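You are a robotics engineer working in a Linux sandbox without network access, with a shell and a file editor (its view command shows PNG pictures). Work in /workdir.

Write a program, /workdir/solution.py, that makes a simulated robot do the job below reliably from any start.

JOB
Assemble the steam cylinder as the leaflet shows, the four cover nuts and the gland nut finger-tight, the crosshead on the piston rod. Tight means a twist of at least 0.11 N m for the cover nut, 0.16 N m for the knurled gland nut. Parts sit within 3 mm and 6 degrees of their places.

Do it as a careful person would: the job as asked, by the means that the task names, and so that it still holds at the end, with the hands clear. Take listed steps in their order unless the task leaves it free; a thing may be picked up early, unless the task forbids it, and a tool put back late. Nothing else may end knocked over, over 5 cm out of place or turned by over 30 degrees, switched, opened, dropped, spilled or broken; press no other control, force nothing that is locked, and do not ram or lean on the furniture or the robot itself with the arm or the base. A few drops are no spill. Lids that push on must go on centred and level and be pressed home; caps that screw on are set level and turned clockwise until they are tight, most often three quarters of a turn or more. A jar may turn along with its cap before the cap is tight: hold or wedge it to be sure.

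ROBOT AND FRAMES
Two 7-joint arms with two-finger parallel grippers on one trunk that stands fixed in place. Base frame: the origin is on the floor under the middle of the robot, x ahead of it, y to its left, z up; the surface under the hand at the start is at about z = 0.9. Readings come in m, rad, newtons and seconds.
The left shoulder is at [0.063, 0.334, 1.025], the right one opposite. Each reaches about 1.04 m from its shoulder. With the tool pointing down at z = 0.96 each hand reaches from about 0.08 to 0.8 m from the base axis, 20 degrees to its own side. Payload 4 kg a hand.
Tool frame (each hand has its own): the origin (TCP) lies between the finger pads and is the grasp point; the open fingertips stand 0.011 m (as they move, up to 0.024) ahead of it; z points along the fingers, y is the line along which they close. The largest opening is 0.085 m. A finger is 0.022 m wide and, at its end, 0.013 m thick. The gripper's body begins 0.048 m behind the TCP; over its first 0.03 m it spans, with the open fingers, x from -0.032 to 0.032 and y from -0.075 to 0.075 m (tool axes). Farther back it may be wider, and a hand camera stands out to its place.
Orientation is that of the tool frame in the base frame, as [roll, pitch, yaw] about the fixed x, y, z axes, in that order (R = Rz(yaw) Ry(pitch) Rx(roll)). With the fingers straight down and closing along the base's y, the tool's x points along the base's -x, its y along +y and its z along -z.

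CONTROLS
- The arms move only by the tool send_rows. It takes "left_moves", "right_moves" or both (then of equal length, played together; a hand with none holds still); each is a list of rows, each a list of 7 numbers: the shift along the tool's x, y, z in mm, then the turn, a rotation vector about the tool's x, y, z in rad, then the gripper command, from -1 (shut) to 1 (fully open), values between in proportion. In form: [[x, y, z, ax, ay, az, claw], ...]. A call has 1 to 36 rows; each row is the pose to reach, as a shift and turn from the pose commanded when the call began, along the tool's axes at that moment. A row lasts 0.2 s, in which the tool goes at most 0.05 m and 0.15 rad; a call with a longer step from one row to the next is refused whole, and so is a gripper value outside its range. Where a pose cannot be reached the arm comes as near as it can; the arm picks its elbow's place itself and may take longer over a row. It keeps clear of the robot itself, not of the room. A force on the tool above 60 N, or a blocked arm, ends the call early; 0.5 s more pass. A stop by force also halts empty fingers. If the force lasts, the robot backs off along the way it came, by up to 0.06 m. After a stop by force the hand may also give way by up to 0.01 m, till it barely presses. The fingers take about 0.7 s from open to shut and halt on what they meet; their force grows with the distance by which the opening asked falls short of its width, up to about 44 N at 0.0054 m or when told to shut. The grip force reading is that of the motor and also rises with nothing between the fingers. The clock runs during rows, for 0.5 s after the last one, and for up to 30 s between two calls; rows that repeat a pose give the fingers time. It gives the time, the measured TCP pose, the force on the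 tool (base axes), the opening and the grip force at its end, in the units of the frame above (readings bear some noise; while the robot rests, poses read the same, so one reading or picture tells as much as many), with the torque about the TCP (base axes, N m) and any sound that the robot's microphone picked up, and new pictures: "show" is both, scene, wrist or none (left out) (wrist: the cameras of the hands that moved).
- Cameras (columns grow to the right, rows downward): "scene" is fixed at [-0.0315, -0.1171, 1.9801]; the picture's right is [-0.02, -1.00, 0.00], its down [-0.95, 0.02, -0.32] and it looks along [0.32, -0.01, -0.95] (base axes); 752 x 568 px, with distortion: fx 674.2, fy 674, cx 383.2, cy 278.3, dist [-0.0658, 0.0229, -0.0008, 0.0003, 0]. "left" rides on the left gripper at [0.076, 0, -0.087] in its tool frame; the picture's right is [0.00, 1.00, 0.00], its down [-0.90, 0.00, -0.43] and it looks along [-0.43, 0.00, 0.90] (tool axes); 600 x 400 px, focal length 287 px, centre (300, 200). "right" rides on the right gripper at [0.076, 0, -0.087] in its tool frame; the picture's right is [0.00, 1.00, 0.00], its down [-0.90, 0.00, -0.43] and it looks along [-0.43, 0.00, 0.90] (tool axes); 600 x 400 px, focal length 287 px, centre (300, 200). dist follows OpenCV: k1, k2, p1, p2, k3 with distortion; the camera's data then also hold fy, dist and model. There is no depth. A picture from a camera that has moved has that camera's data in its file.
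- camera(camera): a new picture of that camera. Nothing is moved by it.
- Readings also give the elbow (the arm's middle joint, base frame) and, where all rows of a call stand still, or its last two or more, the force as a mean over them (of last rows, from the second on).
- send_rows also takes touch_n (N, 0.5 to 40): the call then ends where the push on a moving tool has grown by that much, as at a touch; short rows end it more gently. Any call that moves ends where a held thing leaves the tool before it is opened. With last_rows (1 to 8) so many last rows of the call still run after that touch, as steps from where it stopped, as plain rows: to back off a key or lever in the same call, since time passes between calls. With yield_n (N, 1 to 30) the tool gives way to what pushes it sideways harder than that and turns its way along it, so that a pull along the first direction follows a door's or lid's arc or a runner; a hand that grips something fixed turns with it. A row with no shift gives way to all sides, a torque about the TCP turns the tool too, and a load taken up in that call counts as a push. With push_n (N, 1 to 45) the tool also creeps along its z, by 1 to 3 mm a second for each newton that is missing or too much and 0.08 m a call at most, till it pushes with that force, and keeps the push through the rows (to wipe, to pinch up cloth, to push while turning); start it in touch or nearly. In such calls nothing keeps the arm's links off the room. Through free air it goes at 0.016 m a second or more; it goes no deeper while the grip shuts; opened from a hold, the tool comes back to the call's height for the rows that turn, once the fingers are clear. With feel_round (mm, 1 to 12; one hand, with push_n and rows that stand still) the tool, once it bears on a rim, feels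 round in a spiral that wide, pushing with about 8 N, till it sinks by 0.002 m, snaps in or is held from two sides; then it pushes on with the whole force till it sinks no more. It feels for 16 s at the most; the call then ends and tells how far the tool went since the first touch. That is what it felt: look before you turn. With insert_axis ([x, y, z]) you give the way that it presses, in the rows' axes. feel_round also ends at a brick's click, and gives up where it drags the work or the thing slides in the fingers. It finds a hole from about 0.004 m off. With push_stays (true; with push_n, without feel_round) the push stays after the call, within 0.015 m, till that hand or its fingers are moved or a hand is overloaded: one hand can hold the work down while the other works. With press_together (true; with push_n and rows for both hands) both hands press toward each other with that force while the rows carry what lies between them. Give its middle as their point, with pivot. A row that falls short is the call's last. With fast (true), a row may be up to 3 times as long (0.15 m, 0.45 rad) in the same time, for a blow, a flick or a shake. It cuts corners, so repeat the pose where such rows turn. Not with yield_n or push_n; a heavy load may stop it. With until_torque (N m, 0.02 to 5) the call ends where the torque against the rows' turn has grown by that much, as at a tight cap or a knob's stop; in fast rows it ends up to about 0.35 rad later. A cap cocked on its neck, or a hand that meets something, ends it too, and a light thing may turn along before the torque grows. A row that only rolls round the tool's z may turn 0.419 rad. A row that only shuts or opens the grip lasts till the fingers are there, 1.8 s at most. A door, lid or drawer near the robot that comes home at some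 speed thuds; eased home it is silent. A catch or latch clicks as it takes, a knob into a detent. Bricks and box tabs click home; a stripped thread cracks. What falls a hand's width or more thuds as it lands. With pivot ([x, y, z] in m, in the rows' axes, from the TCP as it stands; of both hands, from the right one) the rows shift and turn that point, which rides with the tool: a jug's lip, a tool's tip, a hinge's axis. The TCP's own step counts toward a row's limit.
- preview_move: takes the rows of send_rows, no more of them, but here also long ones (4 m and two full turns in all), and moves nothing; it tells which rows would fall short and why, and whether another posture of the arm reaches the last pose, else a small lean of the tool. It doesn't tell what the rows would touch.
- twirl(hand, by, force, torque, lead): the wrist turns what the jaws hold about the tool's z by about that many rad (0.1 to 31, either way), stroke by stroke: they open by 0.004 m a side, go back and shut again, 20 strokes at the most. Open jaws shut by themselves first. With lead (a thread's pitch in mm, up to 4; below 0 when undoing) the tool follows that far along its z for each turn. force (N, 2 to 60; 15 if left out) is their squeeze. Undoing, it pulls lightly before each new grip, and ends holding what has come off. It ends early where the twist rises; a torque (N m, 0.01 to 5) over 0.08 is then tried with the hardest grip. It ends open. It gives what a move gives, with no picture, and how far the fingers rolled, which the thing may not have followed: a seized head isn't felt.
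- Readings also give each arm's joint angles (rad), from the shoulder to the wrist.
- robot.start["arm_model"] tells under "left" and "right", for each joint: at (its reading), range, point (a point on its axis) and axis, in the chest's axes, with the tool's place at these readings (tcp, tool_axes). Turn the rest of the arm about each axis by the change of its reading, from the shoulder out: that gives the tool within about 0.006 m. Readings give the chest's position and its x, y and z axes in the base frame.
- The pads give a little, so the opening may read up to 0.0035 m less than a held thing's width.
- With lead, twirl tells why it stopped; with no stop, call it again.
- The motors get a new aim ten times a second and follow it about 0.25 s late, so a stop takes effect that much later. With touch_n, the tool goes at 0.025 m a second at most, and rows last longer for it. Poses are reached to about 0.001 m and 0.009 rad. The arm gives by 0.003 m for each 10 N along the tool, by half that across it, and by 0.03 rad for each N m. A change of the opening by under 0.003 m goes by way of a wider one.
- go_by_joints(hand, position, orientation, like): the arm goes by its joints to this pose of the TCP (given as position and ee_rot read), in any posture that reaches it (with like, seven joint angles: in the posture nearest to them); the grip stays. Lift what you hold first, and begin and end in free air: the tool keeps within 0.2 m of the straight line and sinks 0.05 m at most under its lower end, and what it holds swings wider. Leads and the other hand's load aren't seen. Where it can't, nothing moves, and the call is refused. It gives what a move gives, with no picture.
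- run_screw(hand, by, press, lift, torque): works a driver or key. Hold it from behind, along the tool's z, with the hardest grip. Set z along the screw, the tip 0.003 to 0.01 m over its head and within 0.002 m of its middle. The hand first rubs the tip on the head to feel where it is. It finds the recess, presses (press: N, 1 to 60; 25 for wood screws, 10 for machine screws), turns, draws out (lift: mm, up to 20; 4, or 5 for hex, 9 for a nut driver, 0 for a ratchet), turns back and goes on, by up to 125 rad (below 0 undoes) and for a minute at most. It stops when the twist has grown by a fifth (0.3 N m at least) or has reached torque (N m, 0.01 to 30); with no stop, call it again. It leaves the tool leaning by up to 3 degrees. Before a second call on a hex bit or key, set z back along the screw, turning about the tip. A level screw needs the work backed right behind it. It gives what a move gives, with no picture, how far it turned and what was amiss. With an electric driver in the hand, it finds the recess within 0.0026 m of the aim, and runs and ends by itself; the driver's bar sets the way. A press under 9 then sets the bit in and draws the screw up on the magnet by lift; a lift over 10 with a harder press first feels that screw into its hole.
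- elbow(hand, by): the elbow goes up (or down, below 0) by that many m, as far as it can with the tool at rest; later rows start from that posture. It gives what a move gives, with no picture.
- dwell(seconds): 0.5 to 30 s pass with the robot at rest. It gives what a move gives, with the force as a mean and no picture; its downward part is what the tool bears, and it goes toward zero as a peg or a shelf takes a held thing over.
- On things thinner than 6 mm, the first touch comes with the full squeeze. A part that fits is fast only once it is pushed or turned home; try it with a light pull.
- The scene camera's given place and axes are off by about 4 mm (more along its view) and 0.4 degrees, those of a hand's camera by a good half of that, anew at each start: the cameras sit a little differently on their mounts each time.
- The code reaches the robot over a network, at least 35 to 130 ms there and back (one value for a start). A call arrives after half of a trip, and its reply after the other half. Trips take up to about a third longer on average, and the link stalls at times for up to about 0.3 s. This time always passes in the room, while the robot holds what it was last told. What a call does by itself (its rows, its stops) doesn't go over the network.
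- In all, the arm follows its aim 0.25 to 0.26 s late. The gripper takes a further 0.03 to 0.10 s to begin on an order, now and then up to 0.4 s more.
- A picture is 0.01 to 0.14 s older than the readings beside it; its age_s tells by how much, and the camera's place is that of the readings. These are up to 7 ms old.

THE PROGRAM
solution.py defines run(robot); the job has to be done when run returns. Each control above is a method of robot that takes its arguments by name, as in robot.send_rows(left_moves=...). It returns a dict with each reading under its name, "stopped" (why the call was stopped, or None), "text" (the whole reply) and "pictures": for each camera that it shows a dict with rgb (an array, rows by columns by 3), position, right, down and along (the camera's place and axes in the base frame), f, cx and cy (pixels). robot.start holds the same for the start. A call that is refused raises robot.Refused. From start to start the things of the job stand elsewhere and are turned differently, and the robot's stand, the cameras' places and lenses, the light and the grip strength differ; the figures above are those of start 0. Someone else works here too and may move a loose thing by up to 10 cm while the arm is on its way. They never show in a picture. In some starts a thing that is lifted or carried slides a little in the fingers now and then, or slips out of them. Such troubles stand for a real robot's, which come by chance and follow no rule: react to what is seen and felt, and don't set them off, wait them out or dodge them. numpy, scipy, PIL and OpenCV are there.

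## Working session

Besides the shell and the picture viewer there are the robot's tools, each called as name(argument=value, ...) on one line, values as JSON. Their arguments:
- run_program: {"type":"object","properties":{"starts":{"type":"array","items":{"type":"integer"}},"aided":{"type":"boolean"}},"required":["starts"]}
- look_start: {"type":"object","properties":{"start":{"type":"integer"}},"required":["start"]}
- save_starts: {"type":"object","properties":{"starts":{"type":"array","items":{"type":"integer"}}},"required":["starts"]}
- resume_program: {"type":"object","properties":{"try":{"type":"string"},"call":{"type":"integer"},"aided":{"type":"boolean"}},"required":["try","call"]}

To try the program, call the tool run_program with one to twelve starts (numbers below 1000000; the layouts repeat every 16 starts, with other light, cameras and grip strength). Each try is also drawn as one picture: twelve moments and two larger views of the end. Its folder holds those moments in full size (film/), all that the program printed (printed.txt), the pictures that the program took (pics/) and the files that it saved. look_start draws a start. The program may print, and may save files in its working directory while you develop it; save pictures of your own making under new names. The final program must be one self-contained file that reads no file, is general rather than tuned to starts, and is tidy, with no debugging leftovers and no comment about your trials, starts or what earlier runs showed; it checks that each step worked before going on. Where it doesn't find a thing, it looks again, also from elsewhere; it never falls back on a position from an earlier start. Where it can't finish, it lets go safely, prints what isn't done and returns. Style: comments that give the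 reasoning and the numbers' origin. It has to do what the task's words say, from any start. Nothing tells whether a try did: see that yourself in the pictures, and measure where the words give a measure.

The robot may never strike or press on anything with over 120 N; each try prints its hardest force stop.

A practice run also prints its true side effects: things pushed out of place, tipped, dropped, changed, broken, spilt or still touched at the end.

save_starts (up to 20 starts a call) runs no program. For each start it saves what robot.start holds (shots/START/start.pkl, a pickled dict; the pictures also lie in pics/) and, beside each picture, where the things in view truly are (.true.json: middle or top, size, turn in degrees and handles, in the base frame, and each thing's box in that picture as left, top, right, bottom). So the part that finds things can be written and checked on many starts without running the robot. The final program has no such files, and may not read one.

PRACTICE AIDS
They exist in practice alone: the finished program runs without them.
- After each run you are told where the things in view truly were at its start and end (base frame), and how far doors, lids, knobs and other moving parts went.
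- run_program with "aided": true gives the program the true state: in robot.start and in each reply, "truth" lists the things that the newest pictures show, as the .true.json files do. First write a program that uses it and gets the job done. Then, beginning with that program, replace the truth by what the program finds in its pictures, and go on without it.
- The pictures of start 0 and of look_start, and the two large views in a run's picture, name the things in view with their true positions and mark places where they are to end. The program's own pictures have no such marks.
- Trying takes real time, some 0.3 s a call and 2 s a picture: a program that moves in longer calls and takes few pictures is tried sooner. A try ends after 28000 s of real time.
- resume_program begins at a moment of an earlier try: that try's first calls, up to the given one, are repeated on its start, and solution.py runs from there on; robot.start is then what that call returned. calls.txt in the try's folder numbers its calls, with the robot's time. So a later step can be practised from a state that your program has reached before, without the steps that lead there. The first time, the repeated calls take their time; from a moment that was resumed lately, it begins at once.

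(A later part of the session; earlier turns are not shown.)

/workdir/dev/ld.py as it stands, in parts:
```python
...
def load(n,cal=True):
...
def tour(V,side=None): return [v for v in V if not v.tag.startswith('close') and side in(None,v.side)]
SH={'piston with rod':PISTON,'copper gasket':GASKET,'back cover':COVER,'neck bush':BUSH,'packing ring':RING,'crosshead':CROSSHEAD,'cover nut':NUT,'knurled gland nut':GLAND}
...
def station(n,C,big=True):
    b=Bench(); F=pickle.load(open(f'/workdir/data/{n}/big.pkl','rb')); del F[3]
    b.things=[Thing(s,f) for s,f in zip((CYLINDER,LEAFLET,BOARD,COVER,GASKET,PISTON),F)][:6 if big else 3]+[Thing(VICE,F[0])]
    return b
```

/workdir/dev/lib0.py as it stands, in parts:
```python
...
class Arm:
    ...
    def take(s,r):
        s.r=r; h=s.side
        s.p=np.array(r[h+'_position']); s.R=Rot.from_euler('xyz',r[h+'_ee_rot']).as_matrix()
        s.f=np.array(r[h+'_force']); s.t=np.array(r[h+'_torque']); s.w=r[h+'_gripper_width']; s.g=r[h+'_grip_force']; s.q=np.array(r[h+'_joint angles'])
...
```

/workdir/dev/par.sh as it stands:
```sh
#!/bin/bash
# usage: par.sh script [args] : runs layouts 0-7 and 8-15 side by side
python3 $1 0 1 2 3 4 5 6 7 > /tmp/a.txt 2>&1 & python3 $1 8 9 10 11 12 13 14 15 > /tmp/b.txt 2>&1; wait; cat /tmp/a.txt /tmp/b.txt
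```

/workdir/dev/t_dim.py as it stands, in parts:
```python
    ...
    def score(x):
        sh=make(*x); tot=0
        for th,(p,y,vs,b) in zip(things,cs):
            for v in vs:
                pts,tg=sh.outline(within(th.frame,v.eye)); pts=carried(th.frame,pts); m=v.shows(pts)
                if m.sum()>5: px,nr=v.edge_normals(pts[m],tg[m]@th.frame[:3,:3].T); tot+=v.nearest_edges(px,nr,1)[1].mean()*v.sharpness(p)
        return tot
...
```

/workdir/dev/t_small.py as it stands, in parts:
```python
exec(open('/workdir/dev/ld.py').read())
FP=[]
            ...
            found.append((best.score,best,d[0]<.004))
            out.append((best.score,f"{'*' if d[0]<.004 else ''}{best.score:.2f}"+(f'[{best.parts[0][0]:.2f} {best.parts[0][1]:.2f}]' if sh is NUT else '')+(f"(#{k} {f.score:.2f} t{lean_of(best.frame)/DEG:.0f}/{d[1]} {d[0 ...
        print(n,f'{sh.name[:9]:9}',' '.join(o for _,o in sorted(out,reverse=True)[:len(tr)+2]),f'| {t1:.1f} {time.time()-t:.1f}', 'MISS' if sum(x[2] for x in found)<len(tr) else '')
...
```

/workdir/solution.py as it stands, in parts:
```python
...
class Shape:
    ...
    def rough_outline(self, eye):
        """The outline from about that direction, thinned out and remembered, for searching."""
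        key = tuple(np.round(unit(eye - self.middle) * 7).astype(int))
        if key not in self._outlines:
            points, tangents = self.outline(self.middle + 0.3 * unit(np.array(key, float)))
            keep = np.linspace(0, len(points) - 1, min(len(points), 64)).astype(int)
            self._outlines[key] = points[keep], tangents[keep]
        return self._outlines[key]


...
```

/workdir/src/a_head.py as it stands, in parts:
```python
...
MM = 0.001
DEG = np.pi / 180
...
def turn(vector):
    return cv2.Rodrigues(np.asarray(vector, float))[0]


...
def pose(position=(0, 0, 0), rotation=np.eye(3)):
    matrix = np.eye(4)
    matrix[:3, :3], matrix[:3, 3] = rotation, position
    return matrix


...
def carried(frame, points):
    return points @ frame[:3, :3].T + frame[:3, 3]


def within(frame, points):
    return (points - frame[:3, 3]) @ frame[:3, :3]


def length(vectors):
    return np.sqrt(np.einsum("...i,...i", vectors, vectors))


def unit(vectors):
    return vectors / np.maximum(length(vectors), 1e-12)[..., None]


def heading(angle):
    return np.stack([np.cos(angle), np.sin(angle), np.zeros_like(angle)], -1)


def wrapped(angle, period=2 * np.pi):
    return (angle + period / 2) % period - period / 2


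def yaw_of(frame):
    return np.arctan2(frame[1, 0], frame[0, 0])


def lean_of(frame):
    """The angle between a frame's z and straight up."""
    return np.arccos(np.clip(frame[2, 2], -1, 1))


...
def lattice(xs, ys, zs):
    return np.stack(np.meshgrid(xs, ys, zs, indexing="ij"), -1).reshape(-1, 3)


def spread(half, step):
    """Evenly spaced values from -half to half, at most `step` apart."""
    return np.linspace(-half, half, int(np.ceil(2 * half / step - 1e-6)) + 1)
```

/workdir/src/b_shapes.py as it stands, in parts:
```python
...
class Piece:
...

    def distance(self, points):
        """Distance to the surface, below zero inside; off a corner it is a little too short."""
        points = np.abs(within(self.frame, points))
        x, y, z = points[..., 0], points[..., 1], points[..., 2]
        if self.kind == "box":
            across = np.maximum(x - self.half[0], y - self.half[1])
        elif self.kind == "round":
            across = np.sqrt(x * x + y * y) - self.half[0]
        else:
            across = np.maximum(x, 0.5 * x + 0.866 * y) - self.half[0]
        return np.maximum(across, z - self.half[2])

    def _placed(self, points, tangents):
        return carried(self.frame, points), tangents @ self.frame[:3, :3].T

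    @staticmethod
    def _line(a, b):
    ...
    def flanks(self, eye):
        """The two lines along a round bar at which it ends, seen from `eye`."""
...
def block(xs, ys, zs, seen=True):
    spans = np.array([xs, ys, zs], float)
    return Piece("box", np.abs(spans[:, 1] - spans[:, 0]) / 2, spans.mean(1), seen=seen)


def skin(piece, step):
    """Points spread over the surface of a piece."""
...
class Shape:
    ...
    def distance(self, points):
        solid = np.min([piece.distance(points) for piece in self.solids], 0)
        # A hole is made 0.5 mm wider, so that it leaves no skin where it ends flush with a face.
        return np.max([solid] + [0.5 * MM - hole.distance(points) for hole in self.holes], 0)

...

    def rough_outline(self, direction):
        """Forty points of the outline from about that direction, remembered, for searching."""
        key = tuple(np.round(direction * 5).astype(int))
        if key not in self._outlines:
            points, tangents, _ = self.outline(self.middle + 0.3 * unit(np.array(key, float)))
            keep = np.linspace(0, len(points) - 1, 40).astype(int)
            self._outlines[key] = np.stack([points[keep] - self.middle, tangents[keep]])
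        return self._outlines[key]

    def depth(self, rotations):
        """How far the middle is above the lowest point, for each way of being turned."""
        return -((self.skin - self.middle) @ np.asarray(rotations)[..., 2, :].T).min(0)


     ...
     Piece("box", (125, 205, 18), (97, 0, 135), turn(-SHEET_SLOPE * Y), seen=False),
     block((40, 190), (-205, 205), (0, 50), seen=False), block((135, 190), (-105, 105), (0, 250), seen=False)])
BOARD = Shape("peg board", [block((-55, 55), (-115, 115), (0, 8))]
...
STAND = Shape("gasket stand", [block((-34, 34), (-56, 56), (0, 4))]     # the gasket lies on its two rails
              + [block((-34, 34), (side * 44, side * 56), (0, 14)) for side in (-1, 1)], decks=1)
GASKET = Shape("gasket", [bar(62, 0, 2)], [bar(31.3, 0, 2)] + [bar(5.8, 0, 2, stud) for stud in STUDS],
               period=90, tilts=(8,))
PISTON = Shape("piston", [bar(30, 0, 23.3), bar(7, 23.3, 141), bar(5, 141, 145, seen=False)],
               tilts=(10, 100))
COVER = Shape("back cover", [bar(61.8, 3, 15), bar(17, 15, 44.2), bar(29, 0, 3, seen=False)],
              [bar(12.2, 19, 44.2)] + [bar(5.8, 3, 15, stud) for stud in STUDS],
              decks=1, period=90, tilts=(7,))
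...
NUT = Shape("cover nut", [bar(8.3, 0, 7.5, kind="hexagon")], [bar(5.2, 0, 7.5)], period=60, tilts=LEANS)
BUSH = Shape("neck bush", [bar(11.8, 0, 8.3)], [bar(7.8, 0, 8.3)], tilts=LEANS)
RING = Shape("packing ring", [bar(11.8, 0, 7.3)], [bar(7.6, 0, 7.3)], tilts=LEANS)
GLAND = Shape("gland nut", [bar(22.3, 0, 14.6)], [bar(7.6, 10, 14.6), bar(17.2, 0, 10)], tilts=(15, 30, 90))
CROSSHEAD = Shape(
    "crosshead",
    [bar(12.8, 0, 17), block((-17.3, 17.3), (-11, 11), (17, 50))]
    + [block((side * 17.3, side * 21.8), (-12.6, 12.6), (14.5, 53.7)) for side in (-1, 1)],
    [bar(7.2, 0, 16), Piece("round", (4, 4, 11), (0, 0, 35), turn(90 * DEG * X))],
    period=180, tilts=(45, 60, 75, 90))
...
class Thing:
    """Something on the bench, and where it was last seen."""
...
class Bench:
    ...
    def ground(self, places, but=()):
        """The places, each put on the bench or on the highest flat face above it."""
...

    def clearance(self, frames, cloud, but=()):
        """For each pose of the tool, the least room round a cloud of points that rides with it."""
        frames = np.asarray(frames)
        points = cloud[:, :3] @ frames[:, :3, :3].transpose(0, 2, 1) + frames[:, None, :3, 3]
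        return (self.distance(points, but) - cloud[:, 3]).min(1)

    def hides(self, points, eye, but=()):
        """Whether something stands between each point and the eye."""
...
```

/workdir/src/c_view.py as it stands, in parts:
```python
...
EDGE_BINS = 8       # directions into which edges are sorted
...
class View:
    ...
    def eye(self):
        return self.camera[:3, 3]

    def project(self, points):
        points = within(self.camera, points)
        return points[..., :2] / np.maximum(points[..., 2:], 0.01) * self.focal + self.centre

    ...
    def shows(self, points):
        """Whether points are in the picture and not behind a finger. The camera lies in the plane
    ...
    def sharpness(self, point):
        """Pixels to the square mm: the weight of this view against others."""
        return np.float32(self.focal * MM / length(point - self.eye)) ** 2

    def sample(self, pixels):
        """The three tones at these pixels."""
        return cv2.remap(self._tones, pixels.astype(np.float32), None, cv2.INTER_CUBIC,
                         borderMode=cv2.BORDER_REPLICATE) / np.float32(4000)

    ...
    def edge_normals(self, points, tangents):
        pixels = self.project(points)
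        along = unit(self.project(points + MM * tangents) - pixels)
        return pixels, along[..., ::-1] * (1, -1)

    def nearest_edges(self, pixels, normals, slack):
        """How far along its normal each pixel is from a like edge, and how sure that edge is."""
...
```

View /workdir/v/m.png

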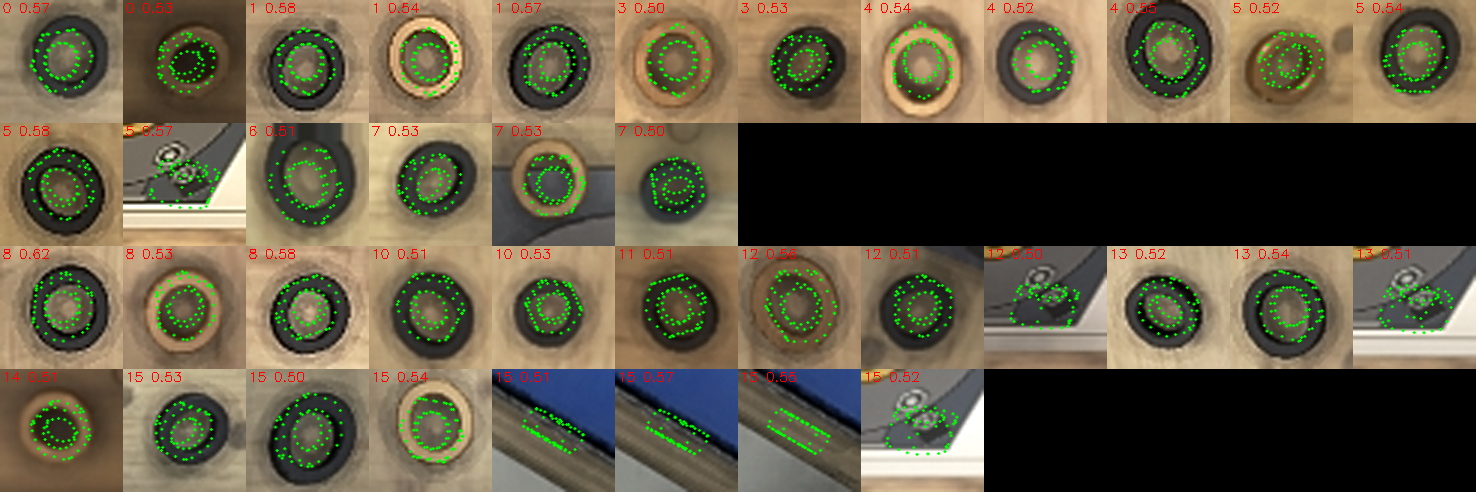

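```bash
cd /workdir && python3 - <<'E'
p='/workdir/src/b_shapes.py'; s=open(p).read()
old=s[s.index('    def distance(self, points):\n        solid = '):s.index('    def rough_outline')]
new='''    def distance(self, points):
        """Distance to the solid pieces, as if they had no holes."""
        return np.min([piece.distance(points) for piece in self.solids], 0)

    def outline(self, eye):
        """Points on the edges that can be seen from `eye`, and the edges' directions there."""
        edges = [edge for piece in self.solids for edge in piece.edges + piece.flanks(eye)]
        edges += [edge for hole in self.holes for edge in hole.edges]
        points, tangents = (np.vstack(column) for column in zip(*edges))
        sight = points + unit(eye - points) * self.SIGHT[self.SIGHT < 2 * self.reach, None, None]
        # A hole is made 0.5 mm wider, so that it leaves no skin where it ends flush with a face.
        gaps = np.max([self.distance(sight)] + [0.5 * MM - hole.distance(sight) for hole in self.holes], 0)
        clear = gaps.min(0) > -0.25 * MM
        return points[clear], tangents[clear]

'''
s=s.replace(old,new).replace("points, tangents, _ = self.outline(self.middle","points, tangents = self.outline(self.middle")
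s=s.replace("block((40, 190), (-205, 205), (0, 50), seen=False)","block((12, 190), (-205, 205), (0, 18), seen=False),\n     block((40, 190), (-205, 205), (0, 60), seen=False)")
s=s.replace('''    def clearance(self, frames''','''    def vacant(self, middle, half, step):
        """Places `step` apart, within `half` (x, y) of the middle, on which something could lie."""
        places = self.ground(middle + lattice(spread(half[0], step), spread(half[1], step), 0))
        return places[self.distance(places + 5 * MM * Z, near=4 * MM) > 3.5 * MM]

    def clearance(self, frames''')
open(p,'w').write(s)
E
cat > src/c_wfit.py <<'E'
# ----------------------------------------------------------------------- fitting to pictures

# How far a thing may be from where it is expected: x, y, z (m) and the turns about them (rad).
RESTING = np.array([5 * MM, 5 * MM, 0.1 * MM, 0.001, 0.001, 0.3])
LEANING = np.array([5 * MM, 5 * MM, 2 * MM, 0.3, 0.3, 0.3])
# A score is the share of a model's edges that the pictures bear out. The thing itself scores 0.55
# to 0.9; knots, pegs and print stay under 0.5.
LIKELY, CERTAIN = 0.5, 0.62


def upright(shape, step):
    """The ways in which a shape may stand, about `step` (rad) apart."""
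    return np.array([turn(yaw * Z) for yaw in np.arange(0, max(shape.period, step) - 1e-6, step)])


def leaning(shape, bearings):
    """The ways in which it may lean or lie: toward so many sides, on a face or on a corner."""
    yaws = np.linspace(0, shape.period, 2 if shape.reach < 0.05 else 8, endpoint=False)
    return np.array([turn(heading(bearing) * tilt) @ turn((bearing + yaw) * Z)
                     for tilt in shape.tilts for yaw in np.unique(yaws)
                     for bearing in np.arange(bearings) * 2 * np.pi / bearings])


def rough_scores(shape, rotations, places, views, bench, slack):
    """How well the shape, resting on each place in each attitude, fits the edges in the views.
    The places lie close together, so that one outline serves for them all."""
    lift = shape.depth(rotations)[:, None] * Z
    total, weight = np.zeros((2, len(rotations), len(places)), np.float32)
    for view in views:
        shown = np.arange(len(places))
        if shape.reach < 0.1:               # a large thing may show in part though its middle does not
            tops = places + lift.mean(0) + shape.height / 4 * Z
            shown = np.flatnonzero(view.shows(tops))
            if len(shown):
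                _, cells, cell = np.unique(np.round(tops[shown] / 0.012) @ (1, 1e3, 1e6), True, True)
                shown = shown[~bench.hides(tops[shown[cells]], view.eye)[cell]]
        if not len(shown):
            continue
        middle, camera = places[shown].mean(0) + lift, view.camera
        sights = np.einsum("ai,aij->aj", unit(view.eye - middle), rotations)
        outlines = np.array([shape.rough_outline(sight) for sight in sights])
        points, tangents = np.einsum("aij,akmj->kami", rotations, outlines)
        normals = view.edge_normals(points + middle[:, None], tangents)[1]
        bins = np.round(np.arctan2(normals[..., 1], normals[..., 0]) / np.pi * EDGE_BINS) % EDGE_BINS
        offsets = ((points + lift[:, None]) @ camera[:3, :3]).astype(np.float32)[:, None]
        anchors = within(camera, places[shown]).astype(np.float32)[:, None]
        x, y, z = (offsets[..., axis] + anchors[..., axis] for axis in range(3))
        scale = np.float32(view.focal) / np.maximum(z, 0.05)
        (rows, columns), sharpness = view.free.shape, view.sharpness(middle[0])
        pixels = (np.clip(y * scale + np.float32(rows / 2), 0, rows - 1).astype(np.int32) * columns
                  + np.clip(x * scale + np.float32(columns / 2), 0, columns - 1).astype(np.int32))
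        evidence = view.evidence(2 ** np.searchsorted([1.5, 3], slack * np.sqrt(sharpness) / MM))
        total[:, shown] += sharpness / 255 * evidence.take(
            pixels + bins.astype(np.int32)[:, None] * rows * columns).mean(-1, np.float32)
        weight[:, shown] += sharpness * view.free.take(pixels).mean(-1, np.float32)
    return total / (weight + 0.15)          # what is hardly seen at all scores low


def peaks(shape, rotations, places, views, bench, step):
    """Of places that lie `step` apart, those where the shape fits best, in that order."""
    scores = np.zeros(len(places))
    tiles = np.floor(places / 0.11) @ (1, 1e3, 0)
    for tile in np.unique(tiles):
        scores[tiles == tile] = rough_scores(shape, rotations, places[tiles == tile], views, bench,
                                             0.6 * step).max(0)
    while scores.max(initial=0) > 0.1:
        place = places[scores.argmax()]
        scores[length(places - place) < min(shape.reach, 0.03)] = 0
        yield place


def refine(thing, views, bench, leeway, slack=2 * MM, axes=np.eye(3)):
    """The thing, moved until its edges lie on those in the views, with its score.
    `leeway` counts along and about `axes`; edges are looked for up to about `slack` away."""
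    body = carried(thing.frame, thing.shape.skin[::7])
    shares = {view: view.shows(body).mean() for view in views}
    sights = []
    for view in sorted(views, key=lambda view: -view.sharpness(thing.middle) * shares[view])[:6]:
        if shares[view] > 0:
            points, tangents = thing.shape.outline(within(thing.frame, view.eye))
            shown = view.shows(carried(thing.frame, points))
            shown[shown] = ~bench.hides(carried(thing.frame, points[shown]), view.eye, but=[thing])
            if shown.mean() > 0.15:
                sights.append((view, points[shown], tangents[shown],
                               view.sharpness(thing.middle) * shown.mean()))
    thing, moved = Thing(thing.shape, thing.frame), np.zeros(6)
    for reach in (slack, slack, (slack + MM) / 3, 0.0, 0.0):
        normal, right, total = np.diag(leeway ** -2.0), -moved / leeway ** 2, 0.0
        for view, points, tangents, worth in sights:
            points = carried(thing.frame, points)
            pixels, normals = view.edge_normals(points, tangents @ thing.frame[:3, :3].T)
            scale = view.focal / within(view.camera, points)[:, 2].mean()
            offsets, sure = view.nearest_edges(pixels, normals, max(1, int(np.ceil(reach * scale))))
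            pull = ((view.project(points + MM * axes.T[:, None]) - pixels) * normals).sum(-1).T / MM
            slopes = np.c_[pull, np.cross((points - thing.middle) @ axes, pull)]
            normal += slopes.T * sure @ slopes
            right += slopes.T * sure @ offsets
            total += worth * sure.mean()
        change = np.linalg.solve(normal, right)
        moved += change
        rotation = turn(axes @ change[3:]) @ thing.frame[:3, :3]
        thing.frame = pose(thing.middle + axes @ change[:3] - rotation @ thing.shape.middle, rotation)
    thing.score = total / (sum(sight[3] for sight in sights) + 0.15)
    return thing


def fit(shape, rotations, places, views, bench, leeway):
    """The shape on the best of these close places, in the best of these attitudes, refined."""
    scores = rough_scores(shape, rotations, places, views, bench, 1.2 * MM)
    attitude, place = np.unravel_index(scores.argmax(), scores.shape)
    rotation = rotations[attitude]
    frame = pose(places[place] + shape.depth(rotation) * Z - rotation @ shape.middle, rotation)
    return refine(Thing(shape, frame), views, bench, leeway)


def fit_near(shape, place, half, views, bench):
    """The best fit within `half` of a place: standing, or else leaning if that is clearly better."""
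    places = place + lattice(spread(half, max(MM, half / 8)), spread(half, max(MM, half / 8)), 0)
    thing = fit(shape, upright(shape, min(10 * DEG, 6 * MM / shape.reach)), places, views, bench, RESTING)
    if thing.score > CERTAIN or not len(shape.tilts):
        return thing
    half = max(half, min(shape.reach / 2, 0.02))
    lowest = bench.ground(place + lattice(*[spread(shape.reach, shape.reach)] * 2, 0))[:, 2].min()
    places = place * (1, 1, 0) + lattice(spread(half, half / 5), spread(half, half / 5), lowest)
    tipped = fit(shape, leaning(shape, 12), places, views, bench, LEANING)
    return tipped if tipped.score > thing.score + 0.05 else thing


def is_bronze(ring, views, bench):
    """The neck bush is shaped like a packing ring, but it is bronze and they are black:
    red is about 2.3 times blue on it, and about equal to blue on them."""
    face = carried(ring.frame, 9.7 * MM * heading(np.arange(12) * 30 * DEG) + ring.shape.height * Z)
    tones = [view.sample(view.project(face)[None])[0, view.shows(face) & ~bench.hides(face, view.eye), 1]
             for view in views]
    return np.median(np.concatenate(tones)) > 2 * np.log(1.5)


def find(shape, count, middle, half, views, bench):
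    """Look for up to `count` things of a shape within `half` (x, y) of a place; add them to the bench.
    A search for packing rings also turns up the neck bush."""
    step, found = np.clip(shape.reach / 6, 2 * MM, 6 * MM), []
    for rotations, step in ((upright(shape, 30 * DEG), step), (leaning(shape, 6), 1.7 * step)):
        places, options = bench.vacant(middle, half, step), []
        if len(found) == count or not len(rotations):
            break
        if shape is GASKET:                 # it may lie on the rails of its stand, which it hides
            places = np.vstack([places, places + STAND.height * Z])
        for place in itertools.islice(peaks(shape, rotations, places, views, bench, step), 4 + 3 * count):
            options.append(fit_near(shape, place, step, views, bench))
            if sum(thing.score > CERTAIN for thing in options) == count - len(found):
                break
        for thing in sorted(options, key=lambda thing: -thing.score):
            if thing.score > LIKELY and len(found) < count and all(
                    other.distance(thing.middle) > 0 for other in found):
                if shape is RING and is_bronze(thing, views, bench):
                    thing = refine(Thing(BUSH, thing.frame), views, bench, RESTING)
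                found.append(thing)
                bench.things.append(thing)
    return found
E
cat > dev/t_all.py <<'E'
exec(open('/workdir/dev/ld.py').read())
import resource
for n in map(int,sys.argv[1:]):
    V,C,T,lens=load(n); b=station(n,C,False); W=tour(V); t=time.time(); out=f'{n:2}'
    for sh,cnt in((GASKET,1),(COVER,1),(PISTON,1),(GLAND,1),(CROSSHEAD,1),(RING,3),(NUT,4)):
        big=sh.reach>.05
        F=find(sh,cnt,C+([.03,.17,0] if big else [.02,-.16,0]),(.23,.33) if big else (.22,.42),W,b)
        out+=' |'+('MISS' if len(F)<cnt else '')
        for f in F:
            d=min((length(f.middle-t['centre']),t['tilt'],t['yaw']) for t in T if SH.get(t['name']) is f.shape)
            out+=f' {f.score:.2f}'+('BAD' if d[0]>.003 or abs(lean_of(f.frame)/DEG-d[1])>6 or (f.shape.period and not d[1] and abs(wrapped(yaw_of(f.frame)-d[2]*DEG,f.shape.period))>(1.2 if big else 5)*DEG) else '')
    print(out,round(time.time()-t),resource.getrusage(0).ru_maxrss//1024)
    # single close views
    R={}
    for th in list(b.things[4:]):
        for v in V:
            if v.tag.startswith('close') and length(np.array(eval(v.tag[v.tag.index('['):]))-th.middle)<.005:
                r=refine(th,[v],b,RESTING if lean_of(th.frame)<.02 else LEANING)
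                b.things.remove(th)
                p=b.ground((th.middle+[0,2.2*th.shape.reach,0])[None])[0]; e=fit_near(th.shape,p,.012,[v],b)
                b.things.append(th)
                R.setdefault(th.shape.name,[]).append((r.score,e.score,length((r.middle-th.middle)[:2])*1000))
    pickle.dump(R,open(f'/tmp/R{n}.pkl','wb')); pickle.dump([(t.shape.name,t.frame) for t in b.things],open(f'data/{n}/things.pkl','wb'))
E
dev/par.sh dev/t_all.py; python3 - <<'E'
import pickle,numpy as np
A={}
for n in range(16):
    for k,v in pickle.load(open(f'/tmp/R{n}.pkl','rb')).items(): A.setdefault(k,[]).extend(v)
for k,v in A.items():
    v=np.array(v); print(k,len(v),'true',np.sort(v[:,0])[:4].round(2),np.median(v[:,0]).round(2),'absent',np.sort(v[:,1])[-5:].round(2),np.median(v[:,1]).round(2),'shift',np.median(v[:,2]).round(2),v[:,2].max().round(2))
E
```

```text
 0 | 0.85 | 0.74 | 0.75 | 0.79 | 0.71 | 0.87 0.81 0.76 | 0.79 0.76 0.75 0.72 20 330
 1 | 0.85 | 0.75 | 0.73 | 0.75 | 0.68 | 0.89 0.88 0.83 | 0.76 0.71 0.68 0.64 18 378
 2 | 0.82 | 0.67 | 0.58 | 0.75 | 0.59 | 0.80 0.77 0.75 | 0.72 0.71 0.62 0.57 26 378
 3 | 0.84 | 0.71 | 0.70 | 0.74 | 0.68 | 0.86 0.79 0.77 | 0.77 0.74 0.69 0.65 15 388
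 4 | 0.86 | 0.73 | 0.63 | 0.76 | 0.75 | 0.91 0.87 0.82 | 0.80 0.76 0.74 0.72 14 388
 5 | 0.85 | 0.72 | 0.70 | 0.81 | 0.78 | 0.90 0.83 0.79 | 0.80 0.75 0.75 0.74 16 388
 6 | 0.85 | 0.74 | 0.70 | 0.77 | 0.67 | 0.85 0.81 0.77 | 0.72 0.70 0.69 0.68 16 388
 7 | 0.85 | 0.73 | 0.72 | 0.74 | 0.67 | 0.84 0.83 0.74 | 0.78 0.71 0.63 0.62 16 406
 8 | 0.86 | 0.75 | 0.79 | 0.78 | 0.74 | 0.90 0.89 0.81 | 0.79 0.75 0.75 0.71 19 326
 9 | 0.77 | 0.62 | 0.57 | 0.76 | 0.66 | 0.75 0.73 0.70 | 0.70 0.68 0.61 0.57 28 374
10 | 0.81 | 0.71 | 0.67 | 0.77 | 0.70 | 0.88 0.86 0.79 | 0.78 0.78 0.76 0.65 18 386
11 | 0.82 | 0.69 | 0.66 | 0.77 | 0.72 | 0.82 0.81 0.82 | 0.75 0.71 0.70 0.67 16 395
12 | 0.82 | 0.72 | 0.71 | 0.79 | 0.72 | 0.84 0.82 0.80 | 0.80 0.77 0.73 0.73 14 412
13 | 0.85 | 0.76 | 0.77 | 0.78 | 0.73 | 0.87 0.85 0.83 | 0.74 0.73 0.72 0.70 15 412
14 | 0.84 | 0.71 | 0.62 | 0.75 | 0.71 | 0.78 0.79 0.78 | 0.74 0.70 0.66 0.66 16 412
15 | 0.86 | 0.76 | 0.77 | 0.75 | 0.58 | 0.84 0.84 0.81 | 0.78 0.78 0.74 0.73 23 412
gasket 16 true [0.78 0.81 0.81 0.81] 0.81 absent [0.1  0.11 0.12 0.14 0.17] 0.07 shift 0.36 0.53
back cover 16 true [0.63 0.68 0.7  0.7 ] 0.71 absent [0.09 0.09 0.1  0.1  0.12] 0.06 shift 0.42 1.06
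piston 16 true [0.6  0.65 0.67 0.67] 0.72 absent [0.17 0.18 0.19 0.2  0.29] 0.13 shift 0.33 0.56
gland nut 16 true [0.71 0.72 0.72 0.73] 0.77 absent [0.48 0.53 0.55 0.59 0.6 ] 0.36 shift 0.54 0.94
crosshead 32 true [0.57 0.61 0.62 0.62] 0.7 absent [0.33 0.37 0.39 0.42 0.54] 0.25 shift 0.32 1.37
packing ring 34 true [0.75 0.76 0.78 0.78] 0.84 absent [0.61 0.65 0.69 0.72 0.87] 0.38 shift 0.29 1.22
neck bush 20 true [0.74 0.75 0.77 0.77] 0.81 absent [0.4  0.41 0.43 0.66 0.67] 0.28 shift 0.33 1.27
cover nut 77 true [0.53 0.56 0.59 0.62] 0.74 absent [0.58 0.58 0.58 0.62 0.63] 0.35 shift 0.36 1.08
```

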